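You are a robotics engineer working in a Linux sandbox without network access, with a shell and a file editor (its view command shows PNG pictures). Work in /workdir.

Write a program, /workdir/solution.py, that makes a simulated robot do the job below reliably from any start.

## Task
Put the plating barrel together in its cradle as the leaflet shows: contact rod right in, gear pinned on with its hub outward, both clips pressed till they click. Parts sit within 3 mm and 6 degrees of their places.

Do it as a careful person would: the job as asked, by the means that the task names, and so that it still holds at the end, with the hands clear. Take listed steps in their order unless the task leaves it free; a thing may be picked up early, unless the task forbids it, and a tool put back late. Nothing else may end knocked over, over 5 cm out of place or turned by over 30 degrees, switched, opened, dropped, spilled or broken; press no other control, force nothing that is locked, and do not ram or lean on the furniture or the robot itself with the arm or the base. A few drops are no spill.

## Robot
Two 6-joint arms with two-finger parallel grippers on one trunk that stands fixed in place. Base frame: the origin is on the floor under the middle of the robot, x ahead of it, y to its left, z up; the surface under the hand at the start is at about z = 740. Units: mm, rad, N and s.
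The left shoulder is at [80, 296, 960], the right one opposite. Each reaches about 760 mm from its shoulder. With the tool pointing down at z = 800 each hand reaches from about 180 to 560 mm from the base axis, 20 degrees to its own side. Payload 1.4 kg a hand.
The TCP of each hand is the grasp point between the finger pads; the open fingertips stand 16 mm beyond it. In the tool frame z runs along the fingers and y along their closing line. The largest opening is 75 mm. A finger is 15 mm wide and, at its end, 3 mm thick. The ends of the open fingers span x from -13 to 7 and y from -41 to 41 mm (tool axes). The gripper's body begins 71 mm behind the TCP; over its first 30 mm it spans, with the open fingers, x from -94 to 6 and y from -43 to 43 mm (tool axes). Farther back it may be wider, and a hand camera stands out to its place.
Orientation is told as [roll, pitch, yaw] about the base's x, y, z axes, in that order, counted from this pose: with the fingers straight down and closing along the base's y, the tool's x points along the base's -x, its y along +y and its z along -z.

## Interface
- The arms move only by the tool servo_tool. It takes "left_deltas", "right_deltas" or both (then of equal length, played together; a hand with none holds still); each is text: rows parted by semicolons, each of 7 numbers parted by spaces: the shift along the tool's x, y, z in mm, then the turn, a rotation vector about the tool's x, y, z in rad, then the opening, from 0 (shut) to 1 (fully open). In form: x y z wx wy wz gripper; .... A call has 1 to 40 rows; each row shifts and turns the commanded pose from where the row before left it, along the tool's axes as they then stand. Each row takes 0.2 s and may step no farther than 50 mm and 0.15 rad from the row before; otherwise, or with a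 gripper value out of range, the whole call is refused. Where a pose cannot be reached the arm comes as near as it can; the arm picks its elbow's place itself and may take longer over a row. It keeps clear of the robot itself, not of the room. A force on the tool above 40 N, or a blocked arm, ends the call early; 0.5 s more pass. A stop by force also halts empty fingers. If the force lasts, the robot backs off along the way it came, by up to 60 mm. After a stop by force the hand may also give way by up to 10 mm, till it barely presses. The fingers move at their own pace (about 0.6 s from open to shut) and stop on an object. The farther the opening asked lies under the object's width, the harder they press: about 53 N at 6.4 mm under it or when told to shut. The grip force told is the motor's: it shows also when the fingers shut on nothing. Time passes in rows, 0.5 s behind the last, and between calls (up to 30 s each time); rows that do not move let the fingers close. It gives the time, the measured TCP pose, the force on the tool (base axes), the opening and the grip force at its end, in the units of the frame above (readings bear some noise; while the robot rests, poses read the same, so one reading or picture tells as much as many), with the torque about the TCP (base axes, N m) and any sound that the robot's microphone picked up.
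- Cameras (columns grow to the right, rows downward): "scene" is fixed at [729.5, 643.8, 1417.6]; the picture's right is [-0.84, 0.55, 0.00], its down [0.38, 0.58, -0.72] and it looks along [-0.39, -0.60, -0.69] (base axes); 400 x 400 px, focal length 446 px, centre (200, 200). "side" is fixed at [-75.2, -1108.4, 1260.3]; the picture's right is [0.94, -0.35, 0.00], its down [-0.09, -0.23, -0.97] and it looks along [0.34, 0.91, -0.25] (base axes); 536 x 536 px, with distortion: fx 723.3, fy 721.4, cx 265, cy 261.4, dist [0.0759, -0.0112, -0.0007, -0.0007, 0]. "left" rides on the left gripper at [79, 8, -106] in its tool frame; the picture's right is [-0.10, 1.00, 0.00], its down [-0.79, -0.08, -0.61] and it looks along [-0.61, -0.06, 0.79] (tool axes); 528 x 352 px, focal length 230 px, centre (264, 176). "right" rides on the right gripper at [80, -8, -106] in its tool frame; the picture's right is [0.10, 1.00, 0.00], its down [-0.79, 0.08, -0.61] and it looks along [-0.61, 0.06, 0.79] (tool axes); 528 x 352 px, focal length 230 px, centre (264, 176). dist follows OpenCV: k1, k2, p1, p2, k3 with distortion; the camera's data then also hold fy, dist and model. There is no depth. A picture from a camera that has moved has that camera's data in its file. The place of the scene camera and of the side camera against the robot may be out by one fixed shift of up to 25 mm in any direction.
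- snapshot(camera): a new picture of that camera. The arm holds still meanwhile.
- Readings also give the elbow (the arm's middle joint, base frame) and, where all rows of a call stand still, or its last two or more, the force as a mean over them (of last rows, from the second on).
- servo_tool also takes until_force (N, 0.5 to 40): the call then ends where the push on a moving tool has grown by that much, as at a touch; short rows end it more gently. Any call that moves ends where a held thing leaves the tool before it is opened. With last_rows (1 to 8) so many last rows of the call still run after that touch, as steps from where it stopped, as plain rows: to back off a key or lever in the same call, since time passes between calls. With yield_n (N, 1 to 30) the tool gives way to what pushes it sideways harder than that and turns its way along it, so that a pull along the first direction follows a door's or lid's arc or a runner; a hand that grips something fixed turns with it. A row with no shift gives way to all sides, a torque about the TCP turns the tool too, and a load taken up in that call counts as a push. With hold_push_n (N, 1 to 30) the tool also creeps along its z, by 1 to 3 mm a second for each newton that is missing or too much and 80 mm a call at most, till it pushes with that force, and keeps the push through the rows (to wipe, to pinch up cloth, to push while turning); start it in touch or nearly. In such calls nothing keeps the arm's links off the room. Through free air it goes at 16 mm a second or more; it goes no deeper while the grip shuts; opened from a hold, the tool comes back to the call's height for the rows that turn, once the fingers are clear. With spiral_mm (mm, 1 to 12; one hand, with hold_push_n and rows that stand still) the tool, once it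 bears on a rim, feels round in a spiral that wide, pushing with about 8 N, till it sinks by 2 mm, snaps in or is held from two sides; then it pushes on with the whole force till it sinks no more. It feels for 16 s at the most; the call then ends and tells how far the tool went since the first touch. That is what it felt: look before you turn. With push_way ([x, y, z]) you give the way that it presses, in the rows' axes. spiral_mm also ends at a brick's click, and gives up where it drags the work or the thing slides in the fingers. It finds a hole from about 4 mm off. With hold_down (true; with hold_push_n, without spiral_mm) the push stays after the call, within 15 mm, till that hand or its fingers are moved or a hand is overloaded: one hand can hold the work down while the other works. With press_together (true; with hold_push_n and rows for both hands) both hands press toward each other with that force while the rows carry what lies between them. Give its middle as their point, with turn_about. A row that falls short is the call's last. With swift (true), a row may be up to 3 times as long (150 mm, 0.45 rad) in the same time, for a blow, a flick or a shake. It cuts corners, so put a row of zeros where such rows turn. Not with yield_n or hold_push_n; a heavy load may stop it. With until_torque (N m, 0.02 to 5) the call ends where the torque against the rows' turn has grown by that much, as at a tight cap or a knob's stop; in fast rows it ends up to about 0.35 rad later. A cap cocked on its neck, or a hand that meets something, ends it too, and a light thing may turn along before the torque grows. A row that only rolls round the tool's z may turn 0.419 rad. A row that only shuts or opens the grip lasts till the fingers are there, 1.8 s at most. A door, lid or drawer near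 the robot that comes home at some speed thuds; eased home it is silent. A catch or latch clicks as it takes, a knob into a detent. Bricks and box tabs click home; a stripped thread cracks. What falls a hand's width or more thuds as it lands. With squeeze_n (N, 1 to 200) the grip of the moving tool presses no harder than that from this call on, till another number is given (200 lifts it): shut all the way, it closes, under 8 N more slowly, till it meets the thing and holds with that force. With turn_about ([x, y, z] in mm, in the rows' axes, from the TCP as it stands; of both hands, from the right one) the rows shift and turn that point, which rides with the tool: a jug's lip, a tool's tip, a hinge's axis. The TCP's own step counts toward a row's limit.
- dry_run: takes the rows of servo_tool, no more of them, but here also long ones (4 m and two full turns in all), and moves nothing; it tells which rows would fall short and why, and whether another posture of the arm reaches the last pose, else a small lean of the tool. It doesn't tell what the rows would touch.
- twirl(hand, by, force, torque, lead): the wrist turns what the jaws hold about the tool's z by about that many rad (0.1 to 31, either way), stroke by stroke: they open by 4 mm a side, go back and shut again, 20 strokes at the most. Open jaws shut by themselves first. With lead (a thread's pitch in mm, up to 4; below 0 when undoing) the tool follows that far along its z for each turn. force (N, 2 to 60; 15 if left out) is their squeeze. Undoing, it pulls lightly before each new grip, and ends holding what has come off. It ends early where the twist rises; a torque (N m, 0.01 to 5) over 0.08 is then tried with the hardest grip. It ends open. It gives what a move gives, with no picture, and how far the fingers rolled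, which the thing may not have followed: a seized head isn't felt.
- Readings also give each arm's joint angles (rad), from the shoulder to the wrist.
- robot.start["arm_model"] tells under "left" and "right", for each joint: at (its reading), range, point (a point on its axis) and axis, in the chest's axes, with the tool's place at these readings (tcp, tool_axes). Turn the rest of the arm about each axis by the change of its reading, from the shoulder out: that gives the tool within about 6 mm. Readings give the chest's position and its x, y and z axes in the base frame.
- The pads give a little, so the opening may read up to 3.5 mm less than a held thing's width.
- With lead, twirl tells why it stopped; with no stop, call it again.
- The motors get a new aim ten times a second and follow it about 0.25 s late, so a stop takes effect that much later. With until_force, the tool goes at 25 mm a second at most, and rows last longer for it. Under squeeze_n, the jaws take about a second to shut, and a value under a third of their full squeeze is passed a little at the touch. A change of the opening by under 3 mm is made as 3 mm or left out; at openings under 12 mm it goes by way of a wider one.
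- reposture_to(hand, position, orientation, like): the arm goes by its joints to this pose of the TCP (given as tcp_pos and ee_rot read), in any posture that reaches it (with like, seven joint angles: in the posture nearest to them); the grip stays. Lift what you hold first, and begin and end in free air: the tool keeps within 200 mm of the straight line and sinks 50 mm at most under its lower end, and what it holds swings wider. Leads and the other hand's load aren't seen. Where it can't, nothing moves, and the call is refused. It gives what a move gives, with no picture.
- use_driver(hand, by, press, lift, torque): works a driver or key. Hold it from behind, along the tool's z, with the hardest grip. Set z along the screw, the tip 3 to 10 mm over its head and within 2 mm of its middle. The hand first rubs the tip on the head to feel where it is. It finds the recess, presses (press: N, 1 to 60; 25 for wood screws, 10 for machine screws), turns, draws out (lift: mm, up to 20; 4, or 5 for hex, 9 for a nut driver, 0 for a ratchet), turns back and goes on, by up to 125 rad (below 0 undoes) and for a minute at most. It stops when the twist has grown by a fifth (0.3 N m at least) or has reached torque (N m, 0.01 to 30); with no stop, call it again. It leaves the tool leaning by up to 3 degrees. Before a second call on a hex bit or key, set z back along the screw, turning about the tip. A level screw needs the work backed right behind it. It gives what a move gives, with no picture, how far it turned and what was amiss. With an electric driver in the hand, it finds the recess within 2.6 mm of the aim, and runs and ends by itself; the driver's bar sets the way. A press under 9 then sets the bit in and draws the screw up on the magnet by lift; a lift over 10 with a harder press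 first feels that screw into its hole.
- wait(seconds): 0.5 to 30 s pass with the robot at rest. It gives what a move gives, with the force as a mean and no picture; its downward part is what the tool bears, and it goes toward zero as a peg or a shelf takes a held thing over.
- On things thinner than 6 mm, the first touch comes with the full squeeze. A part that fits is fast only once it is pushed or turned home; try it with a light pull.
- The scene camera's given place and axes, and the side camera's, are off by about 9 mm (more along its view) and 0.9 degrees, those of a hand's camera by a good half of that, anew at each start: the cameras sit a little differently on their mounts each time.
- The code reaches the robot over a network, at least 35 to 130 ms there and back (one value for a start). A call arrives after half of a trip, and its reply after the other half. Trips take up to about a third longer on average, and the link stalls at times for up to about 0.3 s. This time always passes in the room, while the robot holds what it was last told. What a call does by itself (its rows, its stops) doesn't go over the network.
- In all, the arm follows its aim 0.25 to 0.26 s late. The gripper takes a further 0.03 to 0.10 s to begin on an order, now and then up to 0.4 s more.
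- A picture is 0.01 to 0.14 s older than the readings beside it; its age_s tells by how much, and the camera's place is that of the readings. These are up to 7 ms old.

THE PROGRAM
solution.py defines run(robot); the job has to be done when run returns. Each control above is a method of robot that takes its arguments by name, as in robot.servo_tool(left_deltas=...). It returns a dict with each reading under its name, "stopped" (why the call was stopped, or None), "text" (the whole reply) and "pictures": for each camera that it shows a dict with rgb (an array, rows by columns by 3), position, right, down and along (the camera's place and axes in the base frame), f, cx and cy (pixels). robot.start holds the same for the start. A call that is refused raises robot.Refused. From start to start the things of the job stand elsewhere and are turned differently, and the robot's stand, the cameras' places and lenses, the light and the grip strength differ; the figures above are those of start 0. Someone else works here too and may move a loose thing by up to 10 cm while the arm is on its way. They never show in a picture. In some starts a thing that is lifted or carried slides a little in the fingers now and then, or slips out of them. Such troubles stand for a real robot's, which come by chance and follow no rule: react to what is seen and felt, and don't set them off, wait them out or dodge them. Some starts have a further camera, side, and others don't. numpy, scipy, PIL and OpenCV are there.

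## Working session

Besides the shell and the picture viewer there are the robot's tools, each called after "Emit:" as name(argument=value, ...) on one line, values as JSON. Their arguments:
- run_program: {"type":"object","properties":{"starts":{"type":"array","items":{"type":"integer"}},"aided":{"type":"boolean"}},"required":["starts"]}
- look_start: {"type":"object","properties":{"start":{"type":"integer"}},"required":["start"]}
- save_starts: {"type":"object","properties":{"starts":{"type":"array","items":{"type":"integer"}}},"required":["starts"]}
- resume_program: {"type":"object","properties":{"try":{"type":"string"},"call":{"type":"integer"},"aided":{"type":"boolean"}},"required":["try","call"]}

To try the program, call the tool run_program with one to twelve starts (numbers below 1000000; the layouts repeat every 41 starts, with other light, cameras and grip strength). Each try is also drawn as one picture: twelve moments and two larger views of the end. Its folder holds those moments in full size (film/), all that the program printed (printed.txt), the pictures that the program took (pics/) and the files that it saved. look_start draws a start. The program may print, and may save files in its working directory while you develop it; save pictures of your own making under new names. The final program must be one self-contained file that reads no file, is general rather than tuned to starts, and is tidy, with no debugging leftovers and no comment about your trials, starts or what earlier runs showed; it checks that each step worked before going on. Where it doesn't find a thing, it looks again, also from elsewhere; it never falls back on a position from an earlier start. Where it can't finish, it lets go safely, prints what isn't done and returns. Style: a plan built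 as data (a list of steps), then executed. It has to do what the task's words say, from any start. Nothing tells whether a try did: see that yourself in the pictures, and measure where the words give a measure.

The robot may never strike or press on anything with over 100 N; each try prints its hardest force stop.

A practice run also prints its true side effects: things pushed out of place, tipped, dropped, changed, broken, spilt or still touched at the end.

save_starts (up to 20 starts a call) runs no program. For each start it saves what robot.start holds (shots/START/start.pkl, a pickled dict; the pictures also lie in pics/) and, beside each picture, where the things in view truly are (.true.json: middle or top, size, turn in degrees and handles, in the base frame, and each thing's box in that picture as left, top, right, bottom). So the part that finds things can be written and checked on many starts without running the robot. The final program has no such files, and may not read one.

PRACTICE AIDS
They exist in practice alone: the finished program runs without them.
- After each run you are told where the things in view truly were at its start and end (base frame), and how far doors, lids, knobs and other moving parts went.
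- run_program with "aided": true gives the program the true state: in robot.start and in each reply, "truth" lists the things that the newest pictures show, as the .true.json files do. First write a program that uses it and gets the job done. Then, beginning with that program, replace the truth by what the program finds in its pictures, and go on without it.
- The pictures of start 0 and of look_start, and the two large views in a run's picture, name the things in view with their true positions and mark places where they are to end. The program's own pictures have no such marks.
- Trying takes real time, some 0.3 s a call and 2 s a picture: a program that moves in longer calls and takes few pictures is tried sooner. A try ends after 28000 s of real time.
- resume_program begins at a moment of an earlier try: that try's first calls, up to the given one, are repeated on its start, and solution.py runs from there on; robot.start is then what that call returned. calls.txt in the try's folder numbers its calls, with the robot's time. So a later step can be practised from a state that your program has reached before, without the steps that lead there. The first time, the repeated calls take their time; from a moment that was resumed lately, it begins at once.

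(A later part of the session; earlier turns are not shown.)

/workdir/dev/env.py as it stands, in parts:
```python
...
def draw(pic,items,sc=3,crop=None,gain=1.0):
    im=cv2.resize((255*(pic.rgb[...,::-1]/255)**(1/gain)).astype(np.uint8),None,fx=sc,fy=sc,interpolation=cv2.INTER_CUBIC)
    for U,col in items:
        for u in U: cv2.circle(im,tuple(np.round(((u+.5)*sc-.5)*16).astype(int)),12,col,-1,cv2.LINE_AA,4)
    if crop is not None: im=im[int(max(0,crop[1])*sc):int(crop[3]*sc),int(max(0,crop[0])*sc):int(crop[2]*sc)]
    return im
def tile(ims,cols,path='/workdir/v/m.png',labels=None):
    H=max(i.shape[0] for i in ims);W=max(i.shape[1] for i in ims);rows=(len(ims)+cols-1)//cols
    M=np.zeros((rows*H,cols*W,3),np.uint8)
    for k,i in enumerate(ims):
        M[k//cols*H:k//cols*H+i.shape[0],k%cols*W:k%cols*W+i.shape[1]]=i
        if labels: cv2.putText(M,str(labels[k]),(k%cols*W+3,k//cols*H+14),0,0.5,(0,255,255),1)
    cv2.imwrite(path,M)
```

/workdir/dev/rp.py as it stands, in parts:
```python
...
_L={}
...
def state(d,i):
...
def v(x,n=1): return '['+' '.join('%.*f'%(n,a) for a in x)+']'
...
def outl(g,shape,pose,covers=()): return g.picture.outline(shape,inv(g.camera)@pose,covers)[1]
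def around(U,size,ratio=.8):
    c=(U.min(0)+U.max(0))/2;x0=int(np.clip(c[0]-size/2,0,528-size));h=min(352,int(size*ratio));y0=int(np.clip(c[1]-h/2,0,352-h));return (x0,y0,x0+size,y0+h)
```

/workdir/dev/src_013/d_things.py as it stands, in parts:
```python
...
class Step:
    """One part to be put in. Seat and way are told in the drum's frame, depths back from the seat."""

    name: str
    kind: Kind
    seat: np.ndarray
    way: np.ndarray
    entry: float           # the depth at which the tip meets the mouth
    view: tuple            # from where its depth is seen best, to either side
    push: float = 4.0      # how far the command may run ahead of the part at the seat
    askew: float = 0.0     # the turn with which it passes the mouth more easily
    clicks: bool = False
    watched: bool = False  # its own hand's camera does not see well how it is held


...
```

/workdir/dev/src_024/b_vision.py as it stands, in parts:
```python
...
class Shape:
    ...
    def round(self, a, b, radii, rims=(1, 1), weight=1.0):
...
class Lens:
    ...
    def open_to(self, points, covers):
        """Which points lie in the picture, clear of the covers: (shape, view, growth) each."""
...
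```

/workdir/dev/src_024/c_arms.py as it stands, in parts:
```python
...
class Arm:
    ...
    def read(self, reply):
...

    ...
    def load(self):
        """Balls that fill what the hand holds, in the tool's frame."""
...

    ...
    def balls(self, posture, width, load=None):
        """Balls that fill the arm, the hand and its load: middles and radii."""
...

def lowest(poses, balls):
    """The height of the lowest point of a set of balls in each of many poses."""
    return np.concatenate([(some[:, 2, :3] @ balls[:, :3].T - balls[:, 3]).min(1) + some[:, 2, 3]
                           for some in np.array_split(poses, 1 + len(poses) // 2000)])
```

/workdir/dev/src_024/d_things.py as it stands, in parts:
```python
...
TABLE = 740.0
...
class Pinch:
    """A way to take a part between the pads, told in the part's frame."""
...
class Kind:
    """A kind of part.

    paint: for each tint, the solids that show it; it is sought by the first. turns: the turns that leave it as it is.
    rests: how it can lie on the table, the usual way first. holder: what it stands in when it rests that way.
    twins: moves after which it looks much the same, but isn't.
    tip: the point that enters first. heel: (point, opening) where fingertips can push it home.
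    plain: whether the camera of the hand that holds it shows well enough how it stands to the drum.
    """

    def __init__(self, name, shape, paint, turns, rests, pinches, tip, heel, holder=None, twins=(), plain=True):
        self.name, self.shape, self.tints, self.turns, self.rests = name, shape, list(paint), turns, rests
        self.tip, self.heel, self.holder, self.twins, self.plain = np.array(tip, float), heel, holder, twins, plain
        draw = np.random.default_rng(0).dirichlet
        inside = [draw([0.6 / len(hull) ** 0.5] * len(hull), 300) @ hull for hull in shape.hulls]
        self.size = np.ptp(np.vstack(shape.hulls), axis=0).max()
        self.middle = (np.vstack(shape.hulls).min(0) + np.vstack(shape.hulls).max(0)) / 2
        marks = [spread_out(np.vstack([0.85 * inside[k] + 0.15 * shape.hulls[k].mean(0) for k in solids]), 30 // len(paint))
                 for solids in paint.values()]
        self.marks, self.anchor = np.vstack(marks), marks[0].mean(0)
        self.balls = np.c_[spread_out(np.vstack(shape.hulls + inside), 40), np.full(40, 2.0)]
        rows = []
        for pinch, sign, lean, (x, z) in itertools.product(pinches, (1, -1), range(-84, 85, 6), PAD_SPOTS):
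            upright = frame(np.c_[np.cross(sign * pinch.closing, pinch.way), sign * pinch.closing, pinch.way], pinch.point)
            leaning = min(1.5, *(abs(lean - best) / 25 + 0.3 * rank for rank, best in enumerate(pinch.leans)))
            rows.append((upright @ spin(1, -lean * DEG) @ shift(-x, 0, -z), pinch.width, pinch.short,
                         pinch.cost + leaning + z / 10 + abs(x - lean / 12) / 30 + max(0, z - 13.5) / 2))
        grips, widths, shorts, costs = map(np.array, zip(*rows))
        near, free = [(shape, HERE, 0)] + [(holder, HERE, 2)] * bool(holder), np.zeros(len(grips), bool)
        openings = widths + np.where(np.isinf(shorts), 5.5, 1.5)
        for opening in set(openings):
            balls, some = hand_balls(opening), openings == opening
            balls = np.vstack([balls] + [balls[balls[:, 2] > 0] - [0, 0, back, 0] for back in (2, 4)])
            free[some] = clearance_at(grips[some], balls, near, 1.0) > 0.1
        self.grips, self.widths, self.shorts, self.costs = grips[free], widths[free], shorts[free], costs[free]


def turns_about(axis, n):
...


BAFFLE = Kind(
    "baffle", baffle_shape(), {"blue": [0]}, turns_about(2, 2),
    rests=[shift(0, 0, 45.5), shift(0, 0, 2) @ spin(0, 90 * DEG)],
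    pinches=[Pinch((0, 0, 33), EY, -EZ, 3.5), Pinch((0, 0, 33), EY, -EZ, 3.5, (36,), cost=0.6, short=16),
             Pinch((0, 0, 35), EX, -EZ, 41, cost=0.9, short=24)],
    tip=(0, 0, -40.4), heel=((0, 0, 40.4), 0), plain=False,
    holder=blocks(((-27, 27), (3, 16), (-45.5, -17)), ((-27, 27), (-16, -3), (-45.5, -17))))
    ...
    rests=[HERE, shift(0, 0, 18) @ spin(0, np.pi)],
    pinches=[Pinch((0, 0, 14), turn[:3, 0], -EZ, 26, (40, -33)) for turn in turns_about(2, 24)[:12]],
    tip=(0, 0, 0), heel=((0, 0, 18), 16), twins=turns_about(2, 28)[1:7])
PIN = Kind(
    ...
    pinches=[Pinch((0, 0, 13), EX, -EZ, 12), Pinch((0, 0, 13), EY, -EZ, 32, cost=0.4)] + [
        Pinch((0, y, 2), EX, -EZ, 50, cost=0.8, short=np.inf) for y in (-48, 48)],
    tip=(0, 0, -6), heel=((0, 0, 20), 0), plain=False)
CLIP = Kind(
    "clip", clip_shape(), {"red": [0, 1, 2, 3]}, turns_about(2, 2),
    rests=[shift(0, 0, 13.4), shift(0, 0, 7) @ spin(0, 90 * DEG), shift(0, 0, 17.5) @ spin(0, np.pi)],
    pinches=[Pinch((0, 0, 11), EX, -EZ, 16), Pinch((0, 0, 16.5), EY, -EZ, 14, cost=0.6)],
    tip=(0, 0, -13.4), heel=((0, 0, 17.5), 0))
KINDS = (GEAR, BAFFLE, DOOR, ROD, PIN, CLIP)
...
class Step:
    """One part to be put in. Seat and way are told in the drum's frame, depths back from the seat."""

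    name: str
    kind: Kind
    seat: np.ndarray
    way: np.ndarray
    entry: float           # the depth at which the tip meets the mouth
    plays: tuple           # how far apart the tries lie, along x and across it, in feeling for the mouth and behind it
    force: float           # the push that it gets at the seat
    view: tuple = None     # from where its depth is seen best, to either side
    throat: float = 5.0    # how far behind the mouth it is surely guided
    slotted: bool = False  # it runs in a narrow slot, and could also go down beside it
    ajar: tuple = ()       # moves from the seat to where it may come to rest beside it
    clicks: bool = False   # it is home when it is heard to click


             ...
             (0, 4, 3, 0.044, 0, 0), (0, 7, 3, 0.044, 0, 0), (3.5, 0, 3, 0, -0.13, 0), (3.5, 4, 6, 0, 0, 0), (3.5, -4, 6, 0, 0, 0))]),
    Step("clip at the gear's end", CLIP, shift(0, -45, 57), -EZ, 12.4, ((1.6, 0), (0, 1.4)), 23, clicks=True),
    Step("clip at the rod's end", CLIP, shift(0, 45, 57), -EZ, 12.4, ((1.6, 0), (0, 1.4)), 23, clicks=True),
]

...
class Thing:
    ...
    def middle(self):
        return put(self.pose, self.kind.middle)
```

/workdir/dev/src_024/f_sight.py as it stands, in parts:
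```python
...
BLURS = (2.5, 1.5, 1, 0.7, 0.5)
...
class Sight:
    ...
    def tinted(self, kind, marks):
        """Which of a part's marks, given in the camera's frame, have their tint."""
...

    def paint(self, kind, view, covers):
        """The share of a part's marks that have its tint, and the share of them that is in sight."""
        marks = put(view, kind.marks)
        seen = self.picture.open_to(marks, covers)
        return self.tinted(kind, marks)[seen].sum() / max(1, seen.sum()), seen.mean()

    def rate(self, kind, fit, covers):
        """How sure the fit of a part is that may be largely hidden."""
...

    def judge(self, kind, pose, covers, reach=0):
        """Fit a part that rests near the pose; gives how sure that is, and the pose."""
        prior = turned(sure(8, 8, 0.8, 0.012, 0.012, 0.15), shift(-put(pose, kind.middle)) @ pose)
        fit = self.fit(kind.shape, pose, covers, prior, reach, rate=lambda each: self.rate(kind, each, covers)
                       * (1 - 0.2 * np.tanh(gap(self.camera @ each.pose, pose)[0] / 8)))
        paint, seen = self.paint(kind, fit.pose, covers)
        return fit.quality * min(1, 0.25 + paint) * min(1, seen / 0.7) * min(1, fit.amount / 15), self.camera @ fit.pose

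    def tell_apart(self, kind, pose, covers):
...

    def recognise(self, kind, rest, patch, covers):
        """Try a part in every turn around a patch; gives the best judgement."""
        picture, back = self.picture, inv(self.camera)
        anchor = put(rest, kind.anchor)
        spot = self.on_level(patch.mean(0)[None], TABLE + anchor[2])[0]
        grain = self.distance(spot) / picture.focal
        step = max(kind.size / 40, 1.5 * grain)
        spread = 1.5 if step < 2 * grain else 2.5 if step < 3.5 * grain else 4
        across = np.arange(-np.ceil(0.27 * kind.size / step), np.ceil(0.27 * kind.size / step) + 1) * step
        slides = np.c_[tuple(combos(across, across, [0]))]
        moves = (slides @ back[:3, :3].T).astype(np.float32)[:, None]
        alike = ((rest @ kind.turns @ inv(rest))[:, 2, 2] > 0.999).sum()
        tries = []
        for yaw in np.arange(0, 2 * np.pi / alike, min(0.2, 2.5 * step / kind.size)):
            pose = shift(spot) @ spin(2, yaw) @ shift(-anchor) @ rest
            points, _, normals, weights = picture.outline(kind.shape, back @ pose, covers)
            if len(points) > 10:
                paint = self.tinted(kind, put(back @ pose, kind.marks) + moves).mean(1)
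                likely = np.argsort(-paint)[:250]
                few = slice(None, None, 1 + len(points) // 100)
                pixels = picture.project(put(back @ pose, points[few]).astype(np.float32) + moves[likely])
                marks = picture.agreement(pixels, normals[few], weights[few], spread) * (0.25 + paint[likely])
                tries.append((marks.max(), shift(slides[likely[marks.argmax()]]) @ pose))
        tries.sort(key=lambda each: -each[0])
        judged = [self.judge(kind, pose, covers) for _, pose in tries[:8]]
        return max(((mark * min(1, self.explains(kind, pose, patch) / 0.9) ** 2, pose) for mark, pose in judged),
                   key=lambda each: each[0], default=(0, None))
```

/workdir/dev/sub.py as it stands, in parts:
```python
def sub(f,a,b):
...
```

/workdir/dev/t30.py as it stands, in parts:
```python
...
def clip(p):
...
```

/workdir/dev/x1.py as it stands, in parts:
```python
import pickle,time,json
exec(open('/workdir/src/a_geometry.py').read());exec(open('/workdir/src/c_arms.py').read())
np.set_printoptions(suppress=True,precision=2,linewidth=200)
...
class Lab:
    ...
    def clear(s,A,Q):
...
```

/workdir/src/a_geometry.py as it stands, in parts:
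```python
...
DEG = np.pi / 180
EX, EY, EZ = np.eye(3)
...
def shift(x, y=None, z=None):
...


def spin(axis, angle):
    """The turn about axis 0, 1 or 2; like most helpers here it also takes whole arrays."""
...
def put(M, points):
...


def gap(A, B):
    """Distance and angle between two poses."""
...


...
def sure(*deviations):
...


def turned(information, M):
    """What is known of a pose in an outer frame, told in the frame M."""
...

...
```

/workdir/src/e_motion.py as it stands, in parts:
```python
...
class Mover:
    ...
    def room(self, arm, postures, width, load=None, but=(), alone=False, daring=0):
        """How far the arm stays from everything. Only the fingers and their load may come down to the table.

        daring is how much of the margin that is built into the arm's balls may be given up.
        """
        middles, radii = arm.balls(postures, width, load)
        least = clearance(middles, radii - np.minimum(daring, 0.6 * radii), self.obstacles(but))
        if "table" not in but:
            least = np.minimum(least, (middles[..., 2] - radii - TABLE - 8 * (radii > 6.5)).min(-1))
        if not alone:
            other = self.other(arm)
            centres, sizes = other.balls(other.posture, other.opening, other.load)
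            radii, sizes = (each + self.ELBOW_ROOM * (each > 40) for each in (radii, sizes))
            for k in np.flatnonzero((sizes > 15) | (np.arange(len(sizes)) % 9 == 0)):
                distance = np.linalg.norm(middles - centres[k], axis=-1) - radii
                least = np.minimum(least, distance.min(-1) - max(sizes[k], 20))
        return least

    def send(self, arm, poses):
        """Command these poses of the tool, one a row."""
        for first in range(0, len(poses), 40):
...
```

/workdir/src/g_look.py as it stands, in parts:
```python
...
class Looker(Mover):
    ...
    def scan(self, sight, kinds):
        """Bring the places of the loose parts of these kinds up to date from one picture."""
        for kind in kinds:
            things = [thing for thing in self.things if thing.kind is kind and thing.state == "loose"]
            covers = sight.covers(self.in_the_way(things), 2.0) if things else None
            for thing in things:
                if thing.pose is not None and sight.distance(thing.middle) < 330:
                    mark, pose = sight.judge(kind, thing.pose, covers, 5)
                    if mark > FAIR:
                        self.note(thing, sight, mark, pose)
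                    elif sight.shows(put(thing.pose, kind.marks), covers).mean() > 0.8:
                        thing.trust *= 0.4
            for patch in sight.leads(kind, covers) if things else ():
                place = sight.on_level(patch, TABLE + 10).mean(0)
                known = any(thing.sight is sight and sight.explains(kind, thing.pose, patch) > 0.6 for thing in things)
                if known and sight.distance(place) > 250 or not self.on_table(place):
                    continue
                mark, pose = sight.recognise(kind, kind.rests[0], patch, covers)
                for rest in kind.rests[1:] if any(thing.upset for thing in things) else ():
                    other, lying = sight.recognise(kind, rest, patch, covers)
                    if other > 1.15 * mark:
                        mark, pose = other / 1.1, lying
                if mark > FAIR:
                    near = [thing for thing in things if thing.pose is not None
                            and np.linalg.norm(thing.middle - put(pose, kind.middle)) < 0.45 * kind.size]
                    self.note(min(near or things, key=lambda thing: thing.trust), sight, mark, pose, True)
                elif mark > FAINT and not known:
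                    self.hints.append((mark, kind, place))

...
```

```bash
cd /workdir; export OMP_NUM_THREADS=1; cat > /tmp/e.py <<'E'
exec(open('/workdir/dev/sub.py').read())
# ---- distances between sets of balls
sub('src/c_arms.py','''def lowest(poses, balls):''','''def apart(middles, radii, centres, sizes):
    """The least distance between two sets of balls."""
    return np.min([(np.linalg.norm(middles - centres[..., k:k + 1, :], axis=-1) - radii).min(-1) - size
                   for k, size in enumerate(sizes)], 0)


def lowest(poses, balls):''')
sub('src/e_motion.py','''            other = self.other(arm)
            centres, sizes = other.balls(other.posture, other.opening, other.load)
            radii, sizes = (each + self.ELBOW_ROOM * (each > 40) for each in (radii, sizes))
            for k in np.flatnonzero((sizes > 15) | (np.arange(len(sizes)) % 9 == 0)):
                distance = np.linalg.norm(middles - centres[k], axis=-1) - radii
                least = np.minimum(least, distance.min(-1) - max(sizes[k], 20))
        return least
''','''            other = self.other(arm)
            least = np.minimum(least, self.arms_apart(middles, radii, *other.balls(other.posture, other.opening, other.load)))
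        return least

    def arms_apart(self, middles, radii, centres, sizes):
        """About how far the balls of one arm stay from those of the other."""
        radii, sizes = (each + self.ELBOW_ROOM * (each > 40) for each in (radii, sizes))
        few = (sizes > 15) | (np.arange(len(sizes)) % 9 == 0)
        return apart(middles, radii, centres[..., few, :], sizes[few].clip(min=20))
''')
# ---- kinds
sub('src/d_things.py','''    twins: moves after which it looks much the same, but isn't.
''','''    falls: how else a plate may come to lie when it is dropped; it may then also lean on something.
    twins: moves after which it looks much the same, but isn't.
''')
sub('src/d_things.py','''holder=None, twins=(), plain=True):
        self.name, self.shape, self.tints, self.turns, self.rests = name, shape, list(paint), turns, rests
''','''holder=None, falls=(), twins=(), plain=True):
        self.name, self.shape, self.tints, self.turns, self.rests, self.falls = name, shape, list(paint), turns, rests, falls
''')
sub('src/d_things.py','''Pinch((0, 0, 35), EX, -EZ, 41, cost=0.9, short=24)],
''','''Pinch((0, 0, 35), EX, -EZ, 41, cost=0.9, short=24)] + [
        Pinch((0, 1.7 * s, z), EX, -s * EY, 41, cost=0.3, short=np.inf) for s in (1, -1) for z in (-8, 8)] + [
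        Pinch((14 * s, 0, 0), EY, -s * EX, 3.5, cost=0.3, short=np.inf) for s in (1, -1)],
    falls=[shift(0, 0, 24) @ spin(0, 90 * DEG), shift(0, 0, 20.2) @ spin(1, 90 * DEG)],
''')
sub('src/d_things.py','''for turn in turns_about(2, 24)[:12]],
''','''for turn in turns_about(2, 24)[:12]] + [
        Pinch((0, 0, 4), turn[:3, 0], EZ, 58, cost=0.3, short=np.inf) for turn in turns_about(2, 8)[:4]],
''')
sub('src/d_things.py','''for y in (-48, 48)],
''','''for y in (-48, 48)] + [
        Pinch((0, y, 2), EX, EZ, 50, cost=0.3, short=np.inf) for y in (-25, 25)],
    falls=[shift(0, 0, 19.5) @ spin(1, np.pi)],
''')
sub('src/d_things.py','''Pinch((0, 0, 16.5), EY, -EZ, 14, cost=0.6)],
''','''Pinch((0, 0, 16.5), EY, -EZ, 14, cost=0.6),
             Pinch((0, 0, -4), EX, EZ, 57.4, cost=0.3, short=np.inf)] + [
        Pinch((0, 0, -3), EX, way, 57.4, cost=0.3, short=np.inf) for way in (EY, -EY)],
''')
sub('src/d_things.py','''    view: tuple = None     # from''','''    view: tuple            # from''')
sub('src/d_things.py','''    Step("clip at the gear's end", CLIP, shift(0, -45, 57), -EZ, 12.4, ((1.6, 0), (0, 1.4)), 23, clicks=True),
    Step("clip at the rod's end", CLIP, shift(0, 45, 57), -EZ, 12.4, ((1.6, 0), (0, 1.4)), 23, clicks=True),
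''','''    Step("clip at the gear's end", CLIP, shift(0, -45, 57), -EZ, 12.4, ((1.6, 0), (0, 1.4)), 23, (0.6, 0.5, 0.6), clicks=True),
    Step("clip at the rod's end", CLIP, shift(0, 45, 57), -EZ, 12.4, ((1.6, 0), (0, 1.4)), 23, (0.6, 0.5, 0.6), clicks=True),
''')
sub('src/d_things.py','''        return put(self.pose, self.kind.middle)
''','''        return put(self.pose, self.kind.middle)

    @property
    def overturned(self):
        return self.pose[2, :3] @ self.kind.rests[0][2, :3] < 0.9
''')
# ---- sight
sub('src/f_sight.py','''        """The share of a part's marks that have its tint, and the share of them that is in sight."""
        marks = put(view, kind.marks)
        seen = self.picture.open_to(marks, covers)
        return self.tinted(kind, marks)[seen].sum() / max(1, seen.sum()), seen.mean()
''','''        """The share of a part's marks that have its tint, and the share of them that is in sight."""
        marks = put(view, kind.marks)
        seen = self.picture.open_to(marks, covers)
        due, found = (each.reshape(len(kind.tints), -1).sum(1) for each in (seen, seen & self.tinted(kind, marks)))
        return found.sum() / max(1, due.sum()) * all(found[due > 8]), seen.mean()
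''')
sub('src/f_sight.py','''    def judge(self, kind, pose, covers, reach=0):
        """Fit a part that rests near the pose; gives how sure that is, and the pose."""
        prior = turned(sure(8, 8, 0.8, 0.012, 0.012, 0.15), shift(-put(pose, kind.middle)) @ pose)
        fit = self.fit(kind.shape, pose, covers, prior, reach, rate=lambda each: self.rate(kind, each, covers)
                       * (1 - 0.2 * np.tanh(gap(self.camera @ each.pose, pose)[0] / 8)))
        paint, seen = self.paint(kind, fit.pose, covers)
        return fit.quality * min(1, 0.25 + paint) * min(1, seen / 0.7) * min(1, fit.amount / 15), self.camera @ fit.pose
''','''    def judge(self, kind, pose, covers, reach=0, height=0.8, tilt=0.012, blurs=BLURS):
        """Fit a part that lies near the pose, about as high and as level; gives how sure that is, and the pose."""
        prior = turned(sure(8, 8, height, tilt, tilt, 0.15), shift(-put(pose, kind.middle)) @ pose)
        fit = self.fit(kind.shape, pose, covers, prior, reach, blurs, lambda each: self.rate(kind, each, covers)
                       * (1 - 0.2 * np.tanh(gap(self.camera @ each.pose, pose)[0] / 8)))
        paint, seen = self.paint(kind, fit.pose, covers)
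        return fit.quality * min(1, 0.25 + paint) * min(1, seen / 0.7) * min(1, fit.amount / 15), self.camera @ fit.pose

    def propped(self, kind, mark, pose, covers):
        """The judgement of a fallen part, or a clearly better one in which it leans on something."""
        if kind.falls:
            other, leaning = self.judge(kind, pose, covers, 0, 12, 0.3, (6, 6, 4, 4, *BLURS))
            if other > 1.25 * mark and put(leaning, np.vstack(kind.shape.hulls))[:, 2].min() > TABLE - 4:
                return other / 1.25, leaning
        return mark, pose

    def find_again(self, thing, covers, reach):
        judged = self.judge(thing.kind, thing.pose, covers, reach)
        return self.propped(thing.kind, *judged, covers) if thing.upset else judged
''')
sub('src/f_sight.py','''    def recognise(self, kind, rest, patch, covers):''','''    def recognise(self, kind, rest, patch, covers, upset=False):''')
sub('src/f_sight.py','''        judged = [self.judge(kind, pose, covers) for _, pose in tries[:8]]
''','''        judged = [self.judge(kind, pose, covers) for _, pose in tries[:8]]
        judged += [self.propped(kind, *each, covers) for each in judged[:4] if upset]
''')
sub('src/g_look.py','''                    mark, pose = sight.judge(kind, thing.pose, covers, 5)
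''','''                    mark, pose = sight.find_again(thing, covers, 5)
''')
sub('src/g_look.py','''                for rest in kind.rests[1:] if any(thing.upset for thing in things) else ():
                    other, lying = sight.recognise(kind, rest, patch, covers)
                    if other > 1.15 * mark:
                        mark, pose = other / 1.1, lying
''','''                if mark and kind.holder and things[0].moved:
                    mark *= gap(pose, self.fixtures.get(kind.name + " holder", (None, pose))[1])[0] < 15
                for rest in (*kind.rests[not kind.falls or bool(kind.holder):], *kind.falls) if any(thing.upset for thing in things) else ():
                    other, lying = sight.recognise(kind, rest, patch, covers, True)
                    if other > 1.15 * mark:
                        mark, pose = other / 1.1, lying
''')
E
python /tmp/e.py; cat > /tmp/a.py <<'E'
exec(open('/workdir/dev/rp.py').read())
print([(k.name,len(k.grips)) for k in KINDS])
ims=[];lab=[]
for run,pics in (('62',(65,)),('72',(68,70)),('65',(56,60,81)),('68',(58,73)),('71',(58,61,75)),('73',(55,71,81))):
    d='024_start'+run
    for i in pics:
        A,g=state(d,i);t=A.things[0];t.upset=t.moved=True;t.trust=0;t0=time.time();t.pose=None
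        A.scan(g,[BAFFLE]);tr=[x for x in load(d)['log'][i][2].get('truth',[]) if x['name']=='baffle plate']
        print(run,i,'%.2f'%t.trust,None if t.pose is None else (v(t.middle),v(t.pose[2,:3],2)),[(x['centre'],x.get('tilt')) for x in tr],'%.0fs'%(time.time()-t0),[round(h[0],2) for h in A.hints])
        if t.pose is not None: U=outl(g,BAFFLE.shape,t.pose);ims.append(draw(g.picture,[(U,(0,255,0))],1.9,around(U,200),1.3));lab.append('%s %d %.2f'%(run,i,t.trust))
    _L.clear()
tile(ims,4,labels=lab)
E
python /tmp/a.py
```

```text
[('gear', 3608), ('baffle', 2632), ('door', 1996), ('contact rod', 694), ('pin', 4334), ('clip', 2074)]
62 65 0.57 ('[397.8 213.0 742.2]', '[0.00 1.00 0.01]') [([399.0, 216.0, 742.0], 180)] 3s []
72 68 0.54 ('[566.8 -96.9 742.0]', '[0.01 1.00 0.00]') [([571.0, -101.0, 742.0], 0)] 3s []
72 70 0.47 ('[567.8 -96.6 742.1]', '[-0.01 1.00 -0.00]') [([571.0, -101.0, 742.0], 0)] 3s []
65 56 0.00 None [([403.0, 0.0, 760.0], 160)] 4s [np.float64(0.12)]
65 60 0.34 ('[402.0 5.2 759.6]', '[0.00 0.96 0.29]') [([403.0, 0.0, 760.0], 160)] 3s []
65 81 0.52 ('[405.0 7.4 764.0]', '[-0.00 1.00 -0.00]') [([403.0, 0.0, 760.0], 160)] 3s []
68 58 0.55 ('[273.2 234.3 745.8]', '[-0.24 0.97 0.01]') [([271.0, 236.0, 747.0], 165)] 3s []
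68 73 0.48 ('[273.6 231.6 747.5]', '[-0.27 0.96 -0.00]') [([272.0, 233.0, 747.0], 165)] 3s []
71 58 0.24 ('[257.0 283.1 769.6]', '[-0.01 1.00 0.05]') [([270.0, 277.0, 770.0], 180)] 3s []
71 61 0.00 None [([270.0, 277.0, 770.0], 180)] 3s [np.float64(0.23)]
71 75 0.38 ('[256.9 284.2 770.0]', '[-0.04 1.00 0.03]') [([270.0, 277.0, 770.0], 180)] 3s []
73 55 0.42 ('[424.6 205.7 764.4]', '[-0.99 -0.05 0.13]') [([447.0, 182.0, 760.0], 90)] 3s []
73 71 0.63 ('[429.9 208.9 760.1]', '[-1.00 0.01 -0.00]') [([447.0, 182.0, 760.0], 90)] 3s []
73 81 0.46 ('[429.5 207.7 760.2]', '[-1.00 0.02 -0.00]') [([447.0, 182.0, 760.0], 90)] 3s []
```

View /workdir/v/m.png

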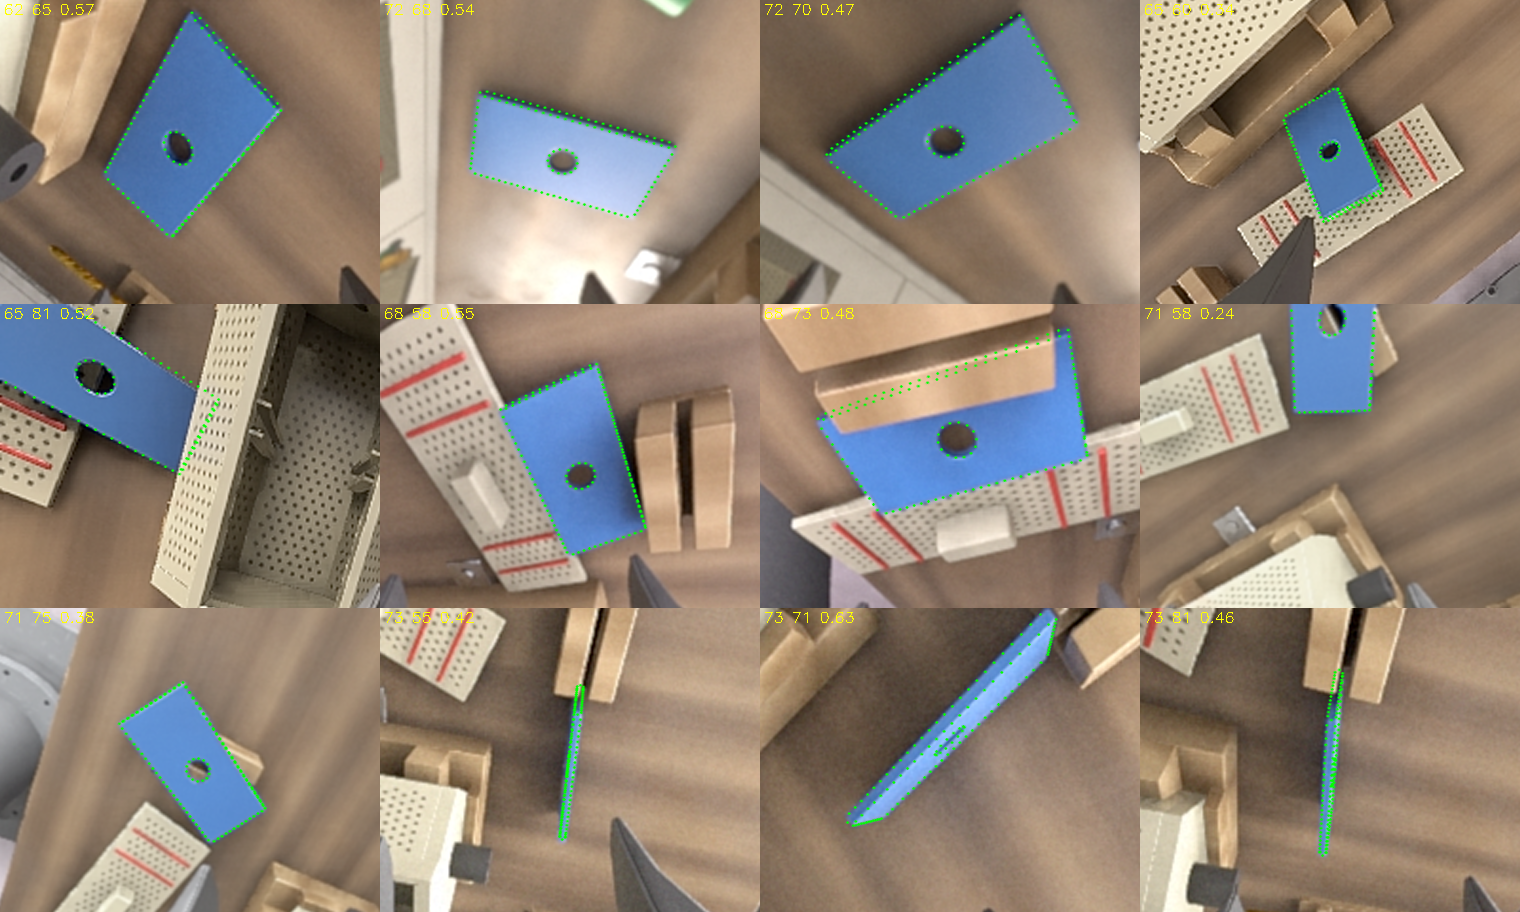

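```bash
cd /workdir; wc -l src/*.py; cat src/a_geometry.py src/c_arms.py
```

```text
   196 src/a_geometry.py
   259 src/b_vision.py
   141 src/c_arms.py
   142 src/d_shapes.py
   170 src/d_things.py
   179 src/e_motion.py
   157 src/f_sight.py
   294 src/g_look.py
   109 src/h_plan.py
   177 src/i_handle.py
   360 src/j_assemble.py
  2184 total
import itertools
from contextlib import suppress
from dataclasses import dataclass
from functools import lru_cache

import cv2
import numpy as np
from scipy.optimize import least_squares
from scipy.spatial import ConvexHull
from scipy.spatial.transform import Rotation

HANDS = ("left", "right")
DEG = np.pi / 180
EX, EY, EZ = np.eye(3)


# ---------------------------------------------------------------- geometry

def unit(v):
    v = np.asarray(v, float)
    return v / (np.linalg.norm(v, axis=-1, keepdims=True) + 1e-12)


def shift(x, y=None, z=None):
    p = np.asarray(x, float) if y is None else np.stack(np.broadcast_arrays(x, y, z), -1)
    M = np.tile(np.eye(4), p.shape[:-1] + (1, 1))
    M[..., :3, 3] = p
    return M


def spin(axis, angle):
    """The turn about axis 0, 1 or 2; like most helpers here it also takes whole arrays."""
    M = np.tile(np.eye(4), np.shape(angle) + (1, 1))
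    i, j = (axis + 1) % 3, (axis + 2) % 3
    M[..., i, i] = M[..., j, j] = np.cos(angle)
    M[..., j, i] = np.sin(angle)
    M[..., i, j] = -M[..., j, i]
    return M


def frame(axes, origin):
    M = shift(origin)
    M[..., :3, :3] = Rotation.from_matrix(axes).as_matrix()
    return M


def sightline(ray):
    """A frame at the end of a ray, with its z along it."""
    across = unit(np.cross(EY, ray))
    return frame(np.c_[across, np.cross(unit(ray), across), unit(ray)], ray)


def twist(x):
    x = np.asarray(x, float)
    M = shift(x[..., :3])
    M[..., :3, :3] = Rotation.from_rotvec(x[..., 3:]).as_matrix()
    return M


def untwist(M):
    return np.concatenate([M[..., :3, 3], Rotation.from_matrix(M[..., :3, :3]).as_rotvec()], -1)


def inv(M):
    out = np.zeros_like(M)
    out[..., :3, :3] = np.swapaxes(M[..., :3, :3], -1, -2)
    out[..., :3, 3:] = -out[..., :3, :3] @ M[..., :3, 3:]
    out[..., 3, 3] = 1
    return out


def put(M, points):
    return np.asarray(points, float) @ np.swapaxes(M[..., :3, :3], -1, -2) + (
        M[..., None, :3, 3] if M.ndim > 2 else M[:3, 3])


def gap(A, B):
    """Distance and angle between two poses."""
    chord = np.linalg.norm(A[..., :3, :3] - B[..., :3, :3], axis=(-1, -2))
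    return np.linalg.norm(A[..., :3, 3] - B[..., :3, 3], axis=-1), 2 * np.arcsin(np.minimum(1, chord / np.sqrt(8)))


def between(A, B, steps):
    return A @ twist(np.outer(np.arange(1, steps + 1) / steps, untwist(inv(A) @ B)))


def combos(*values):
    return [np.ravel(g) for g in np.meshgrid(*values, indexing="ij")]


def circle(centre, axis, radius, n):
    axis = unit(axis)
    u = unit(np.cross(axis, EZ if abs(axis[2]) < 0.9 else EX))
    t = np.arange(n) * 2 * np.pi / n
    return centre + radius * (np.outer(np.cos(t), u) + np.outer(np.sin(t), np.cross(axis, u)))


def corners(x, y, z):
    return np.array(list(itertools.product(x, y, z)), float)


def faces(points):
    planes = ConvexHull(points).equations
    return planes[np.unique(np.round(planes, 3), axis=0, return_index=True)[1]]


def bound(points):
    """The middle and the radius of a ball around the points."""
    middle = (points.min(0) + points.max(0)) / 2
    return np.r_[middle, np.linalg.norm(points - middle, axis=1).max()]


def sure(*deviations):
    return np.diag(1 / np.array(deviations, float) ** 2)


def turned(information, M):
    """What is known of a pose in an outer frame, told in the frame M."""
    R = np.kron(np.eye(2), M[:3, :3])
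    R[:3, 3:] = np.cross(M[:3, 3], M[:3, :3].T).T
    return R.T @ information @ R


def chained(*informations):
    """What is known of a pose that suffers from all of these errors."""
    return np.linalg.inv(sum(np.linalg.inv(each + sure(99, 99, 99, 1, 1, 1)) for each in informations))


def doubt(information, point, way):
    """How far a point may be off across a way, given what is known of the frame that both are told in."""
    spread = np.linalg.inv(turned(information, shift(point)))[:3, :3]
    return np.sqrt(np.trace(spread) - way @ spread @ way)


def about(point, M):
    """The move M, carried out about a point."""
    return shift(point) @ M @ shift(-np.asarray(point, float))


def spread_out(points, n):
    """n of the points, far from each other."""
    chosen, far = [], np.linalg.norm(points - points.mean(0), axis=1)
    for _ in range(n):
        chosen.append(points[far.argmax()])
        near = np.linalg.norm(points - chosen[-1], axis=1)
        far = near if len(chosen) == 1 else np.minimum(far, near)
    return np.array(chosen)


HERE = np.eye(4)
DOWN = spin(1, np.pi)
EXACT = sure(*[0.01] * 3, *[0.0001] * 3)


# ---------------------------------------------------------------- arm kinematics
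# A posture: the shoulder's yaw, three pitches (shoulder, elbow, wrist), the wrist's side swing and its roll.

LOW = np.array([-2.55, -1.536, -1.536, -3.107, -1.536, -2.06])
HIGH = np.array([2.55, 2.059, 1.483, -0.035, 1.536, 2.06])
STRETCHED = -0.8    # with the elbow straighter than this the arm trembles, and reads forces that aren't there
LINKS = shift([(0, 0, 0), (20, 0, 0), (0, 0, 264), (245, 0, 60), (0, 0, -74), (0, 0, 0)])
AXES = (2, 1, 1, 1, 0, 2)
STIFFNESS = np.array([400, 350, 350, 24, 24, 24]) * 1000    # N mm a radian
FLANGE = DOWN @ shift(44, 0, 166.3)


def chain(base, posture):
    """The frames of the six joints and of the tool."""
    frames = [base]
    for k in range(6):
        frames.append(frames[-1] @ LINKS[k] @ spin(AXES[k], posture[..., k]))
    return frames[1:] + [frames[-1] @ FLANGE]


def solve(base, tool):
    """The posture for a tool pose, and by how many radians it stays inside the joints' ranges."""
    wrist = inv(base) @ tool @ inv(FLANGE)
    x, y, z = np.moveaxis(wrist[..., :3, 3], -1, 0)
    yaw = np.arctan2(y, x)
    R = spin(2, -yaw) @ wrist
    pitch = np.arctan2(R[..., 0, 2], R[..., 2, 2])
    swing = -np.arcsin(np.clip(R[..., 1, 2], -1, 1))
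    roll = np.arctan2(R[..., 1, 0], R[..., 1, 1])
    out, up = np.hypot(x, y) - 20 + 74 * np.sin(pitch), z + 74 * np.cos(pitch)
    upper, fore = 264, np.hypot(245, 60)
    cosine = (out ** 2 + up ** 2 - upper ** 2 - fore ** 2) / (2 * upper * fore)
    bend = np.arccos(np.clip(cosine, -1, 1))
    shoulder = np.arctan2(out, up) - np.arctan2(fore * np.sin(bend), upper + fore * np.cos(bend))
    elbow = bend - np.arctan2(245, 60)
    posture = np.stack([yaw, shoulder, elbow, pitch - shoulder - elbow, swing, roll], -1)
    room = np.minimum(posture - LOW, HIGH - posture).min(-1)
    return posture, np.minimum(room, 0.6 * (bend - 0.22))


def read_pose(reply, hand):
    return frame(Rotation.from_euler("xyz", reply[hand + "_ee_rot"]).as_matrix(), reply[hand + "_tcp_pos"]) @ DOWN
# ---------------------------------------------------------------- the arms' bodies and their errors

def finger_points():
    """Points on one finger (y counts outward from its pad), each with the room it is given."""
    rows = []
    for z, back, thick, room in ((18, -8, 2.4, 0), (12, -13, 3.3, 0), (5, -19, 4.4, 0.5), (-3, -27, 5.5, 1),
                                 (-12, -35, 6.7, 1.5), (-22, -43, 11, 2.5), (-32, -53, 15.5, 3.5),
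                                 (-44, -66, 21, 5), (-56, -84, 25, 6)):
        xs = np.linspace(6, back, 2 + int((6 - back) / (10 + 2 * room)))
        rows += [(x + 1.4, y, z - 1.8, room) for x in xs for y in (room, thick)]
    return np.array(rows)


FINGER = finger_points()
PALM = np.array([(x, y, -84, 19) for x in (-80, -56, -32, -8) for y in (-29, 0, 29)]
                + [(x, y, z, 6.6) for x in (-91, 3) for y in (-40, 0, 40) for z in (-71, -98)]
                + [(-44, 0, z, 36) for z in (-115, -140, -170, -195)] + [(-82, 0, -108, 17)]
                + [(87, y, -117, 20) for y in (-7, 7)] + [(x, 0, -119, 15.5) for x in (8, 32, 56)], float)
LIMBS = {1: [(0, 0, z, 55) for z in (110, 160, 210, 264)],
         2: [(x, 0, 60, 48) for x in (0, 50, 100, 150, 200, 245)],
         3: [(0, 0, -30, 48), (62, 0, -74, 46)]}


def hand_balls(width):
    return np.vstack([PALM] + [FINGER * [1, s, 1, 1] + [0, s * width / 2, 0, 0] for s in (1, -1)])


def gravity_loads(base, posture):
    """About how far the arm's own weight bends each joint, or takes up its play, from -1 to 1."""
    frames = chain(base, posture)
    torques = np.zeros(np.shape(posture))
    for link, middle, weight in ((1, (0, 0, 150), 12), (2, (130, 0, 50), 10), (3, (20, 0, -60), 7), (5, (0, 0, -60), 8)):
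        at = frames[link][..., :3, :3] @ np.array(middle, float) + frames[link][..., :3, 3]
        for k in range(1, link + 1):
            moment = np.cross(at - frames[k][..., :3, 3], [0, 0, -weight])
            torques[..., k] += (moment * frames[k][..., :3, AXES[k]]).sum(-1) / 1000
    return np.tanh(torques / [1, 20, 12, 0.3, 0.2, 1])


class Arm:
    """One arm: what it reads, what it was told, and where that truly puts its tool."""

    DOUBT = np.array([5, 3, 3, 0.005, 0.012, 0.003] + [0.04] * 6 + [1e-5, 0.02, 0.02, 0.005, 0.006, 1e-5])

    def __init__(self, hand, start):
        self.hand = hand
        self.side = 1 if hand == "left" else -1
        axis = np.add(start["chest position"], start["arm_model"][hand]["point"][0])
        self.base = shift(axis[0], axis[1], start["chest position"][2])
        self.errors = np.zeros(18)
        self.mount = nominal_mount(self.side)
        self.cast = (0.03, 0.15)
        self.opening = 75.0
        self.thing = self.held = self.gripped = None
        self.way_out = None
        self.read(start)
        self.forget_command()
        self.park = np.array([0.45 * self.side, -0.35, -0.1, -0.95, 0, 0])

    def read(self, reply):
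        self.posture = solve(self.base, read_pose(reply, self.hand))[0]
        self.width = reply[self.hand + "_gripper_width"]
        self.force = np.array(reply.get(self.hand + "_mean force", reply[self.hand + "_force"]))

    def forget_command(self):
        """told is the pose last commanded, aimed the posture meant by it, and trim the allowance for the joints' lag."""
        self.told, self.aimed, self.trim = chain(self.base, self.posture)[-1], self.posture, np.zeros(6)

    @property
    def emptied(self):
        """Whether the part that the hand should hold is gone."""
        return bool(self.thing) and self.width < min(5, self.gripped / 2)

    @property
    def load(self):
        """Balls that fill what the hand holds, in the tool's frame."""
        if self.thing:
            return np.c_[put(self.held, self.thing.kind.balls[:, :3]), self.thing.kind.balls[:, 3]]

    def frames(self, posture, errors=None):
        """The true frames; the errors are those of the stand, of the joints' zeros and of the joints' give."""
        e = self.errors if errors is None else errors
        return chain(self.base @ twist(e[:6]), posture + e[6:12] + e[12:] * gravity_loads(self.base, posture))

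    def tool(self):
        return self.frames(self.posture)[-1]

    def reach(self, tool):
        """The readings at which the tool truly has this pose, and their room to the joints' ends."""
        e = self.errors
        true, room = solve(self.base @ twist(e[:6]), tool)
        posture = true - e[6:12]
        posture = posture - e[12:] * gravity_loads(self.base, posture)
        return posture, np.minimum(room, np.minimum(posture - LOW, HIGH - posture).min(-1))

    def pressing(self, tool, point, force):
        """The posture to command, so that the soft joints bring just this force to bear at a point of the tool."""
        posture = self.reach(tool)[0]
        torques = [np.cross(put(tool, point) - joint[:3, 3], force) @ joint[:3, axis]
                   for joint, axis in zip(self.frames(posture), AXES)]
        return posture + torques / STIFFNESS

    def balls(self, posture, width, load=None):
        """Balls that fill the arm, the hand and its load: middles and radii."""
        frames = self.frames(posture)
        groups = [(frames[k], np.array(rows, float)) for k, rows in LIMBS.items()]
        groups.append((frames[-1], np.vstack([hand_balls(width)] + ([] if load is None else [load]))))
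        return (np.concatenate([put(M, rows[:, :3]) for M, rows in groups], -2),
                np.concatenate([rows[:, 3] for _, rows in groups]))


def clearance(middles, radii, obstacles, enough=60.0):
    """The least distance of each set of balls from obstacles: (shape, pose, growth) each."""
    points, radii = middles.reshape(-1, 3), np.broadcast_to(radii, middles.shape[:-1]).ravel()
    least = np.full(len(points), enough)
    for shape, pose, grow in obstacles:
        ball = bound(np.vstack(shape.hulls))
        near = np.flatnonzero(np.linalg.norm(points - put(pose, ball[:3]), axis=1) - radii < ball[3] + enough)
        for some in np.array_split(near, 1 + len(near) // 10000):
            local = put(inv(pose), points[some]).T
            distance = np.min([(planes[:, :3] @ local + planes[:, 3:]).max(0) for planes in shape.solids], 0)
            least[some] = np.minimum(least[some], distance - radii[some] - grow)
    return least.reshape(middles.shape[:-1]).min(-1)


def clearance_at(poses, balls, obstacles, enough=60.0):
    """The same for one set of balls in each of many poses."""
    return np.concatenate([clearance(put(some, balls[:, :3]), balls[:, 3], obstacles, enough)
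                           for some in np.array_split(poses, 1 + len(poses) // 400)])


def apart(middles, radii, centres, sizes):
    """The least distance between two sets of balls."""
    return np.min([(np.linalg.norm(middles - centres[..., k:k + 1, :], axis=-1) - radii).min(-1) - size
                   for k, size in enumerate(sizes)], 0)


def lowest(poses, balls):
    """The height of the lowest point of a set of balls in each of many poses."""
    return np.concatenate([(some[:, 2, :3] @ balls[:, :3].T - balls[:, 3]).min(1) + some[:, 2, 3]
                           for some in np.array_split(poses, 1 + len(poses) // 2000)])
```

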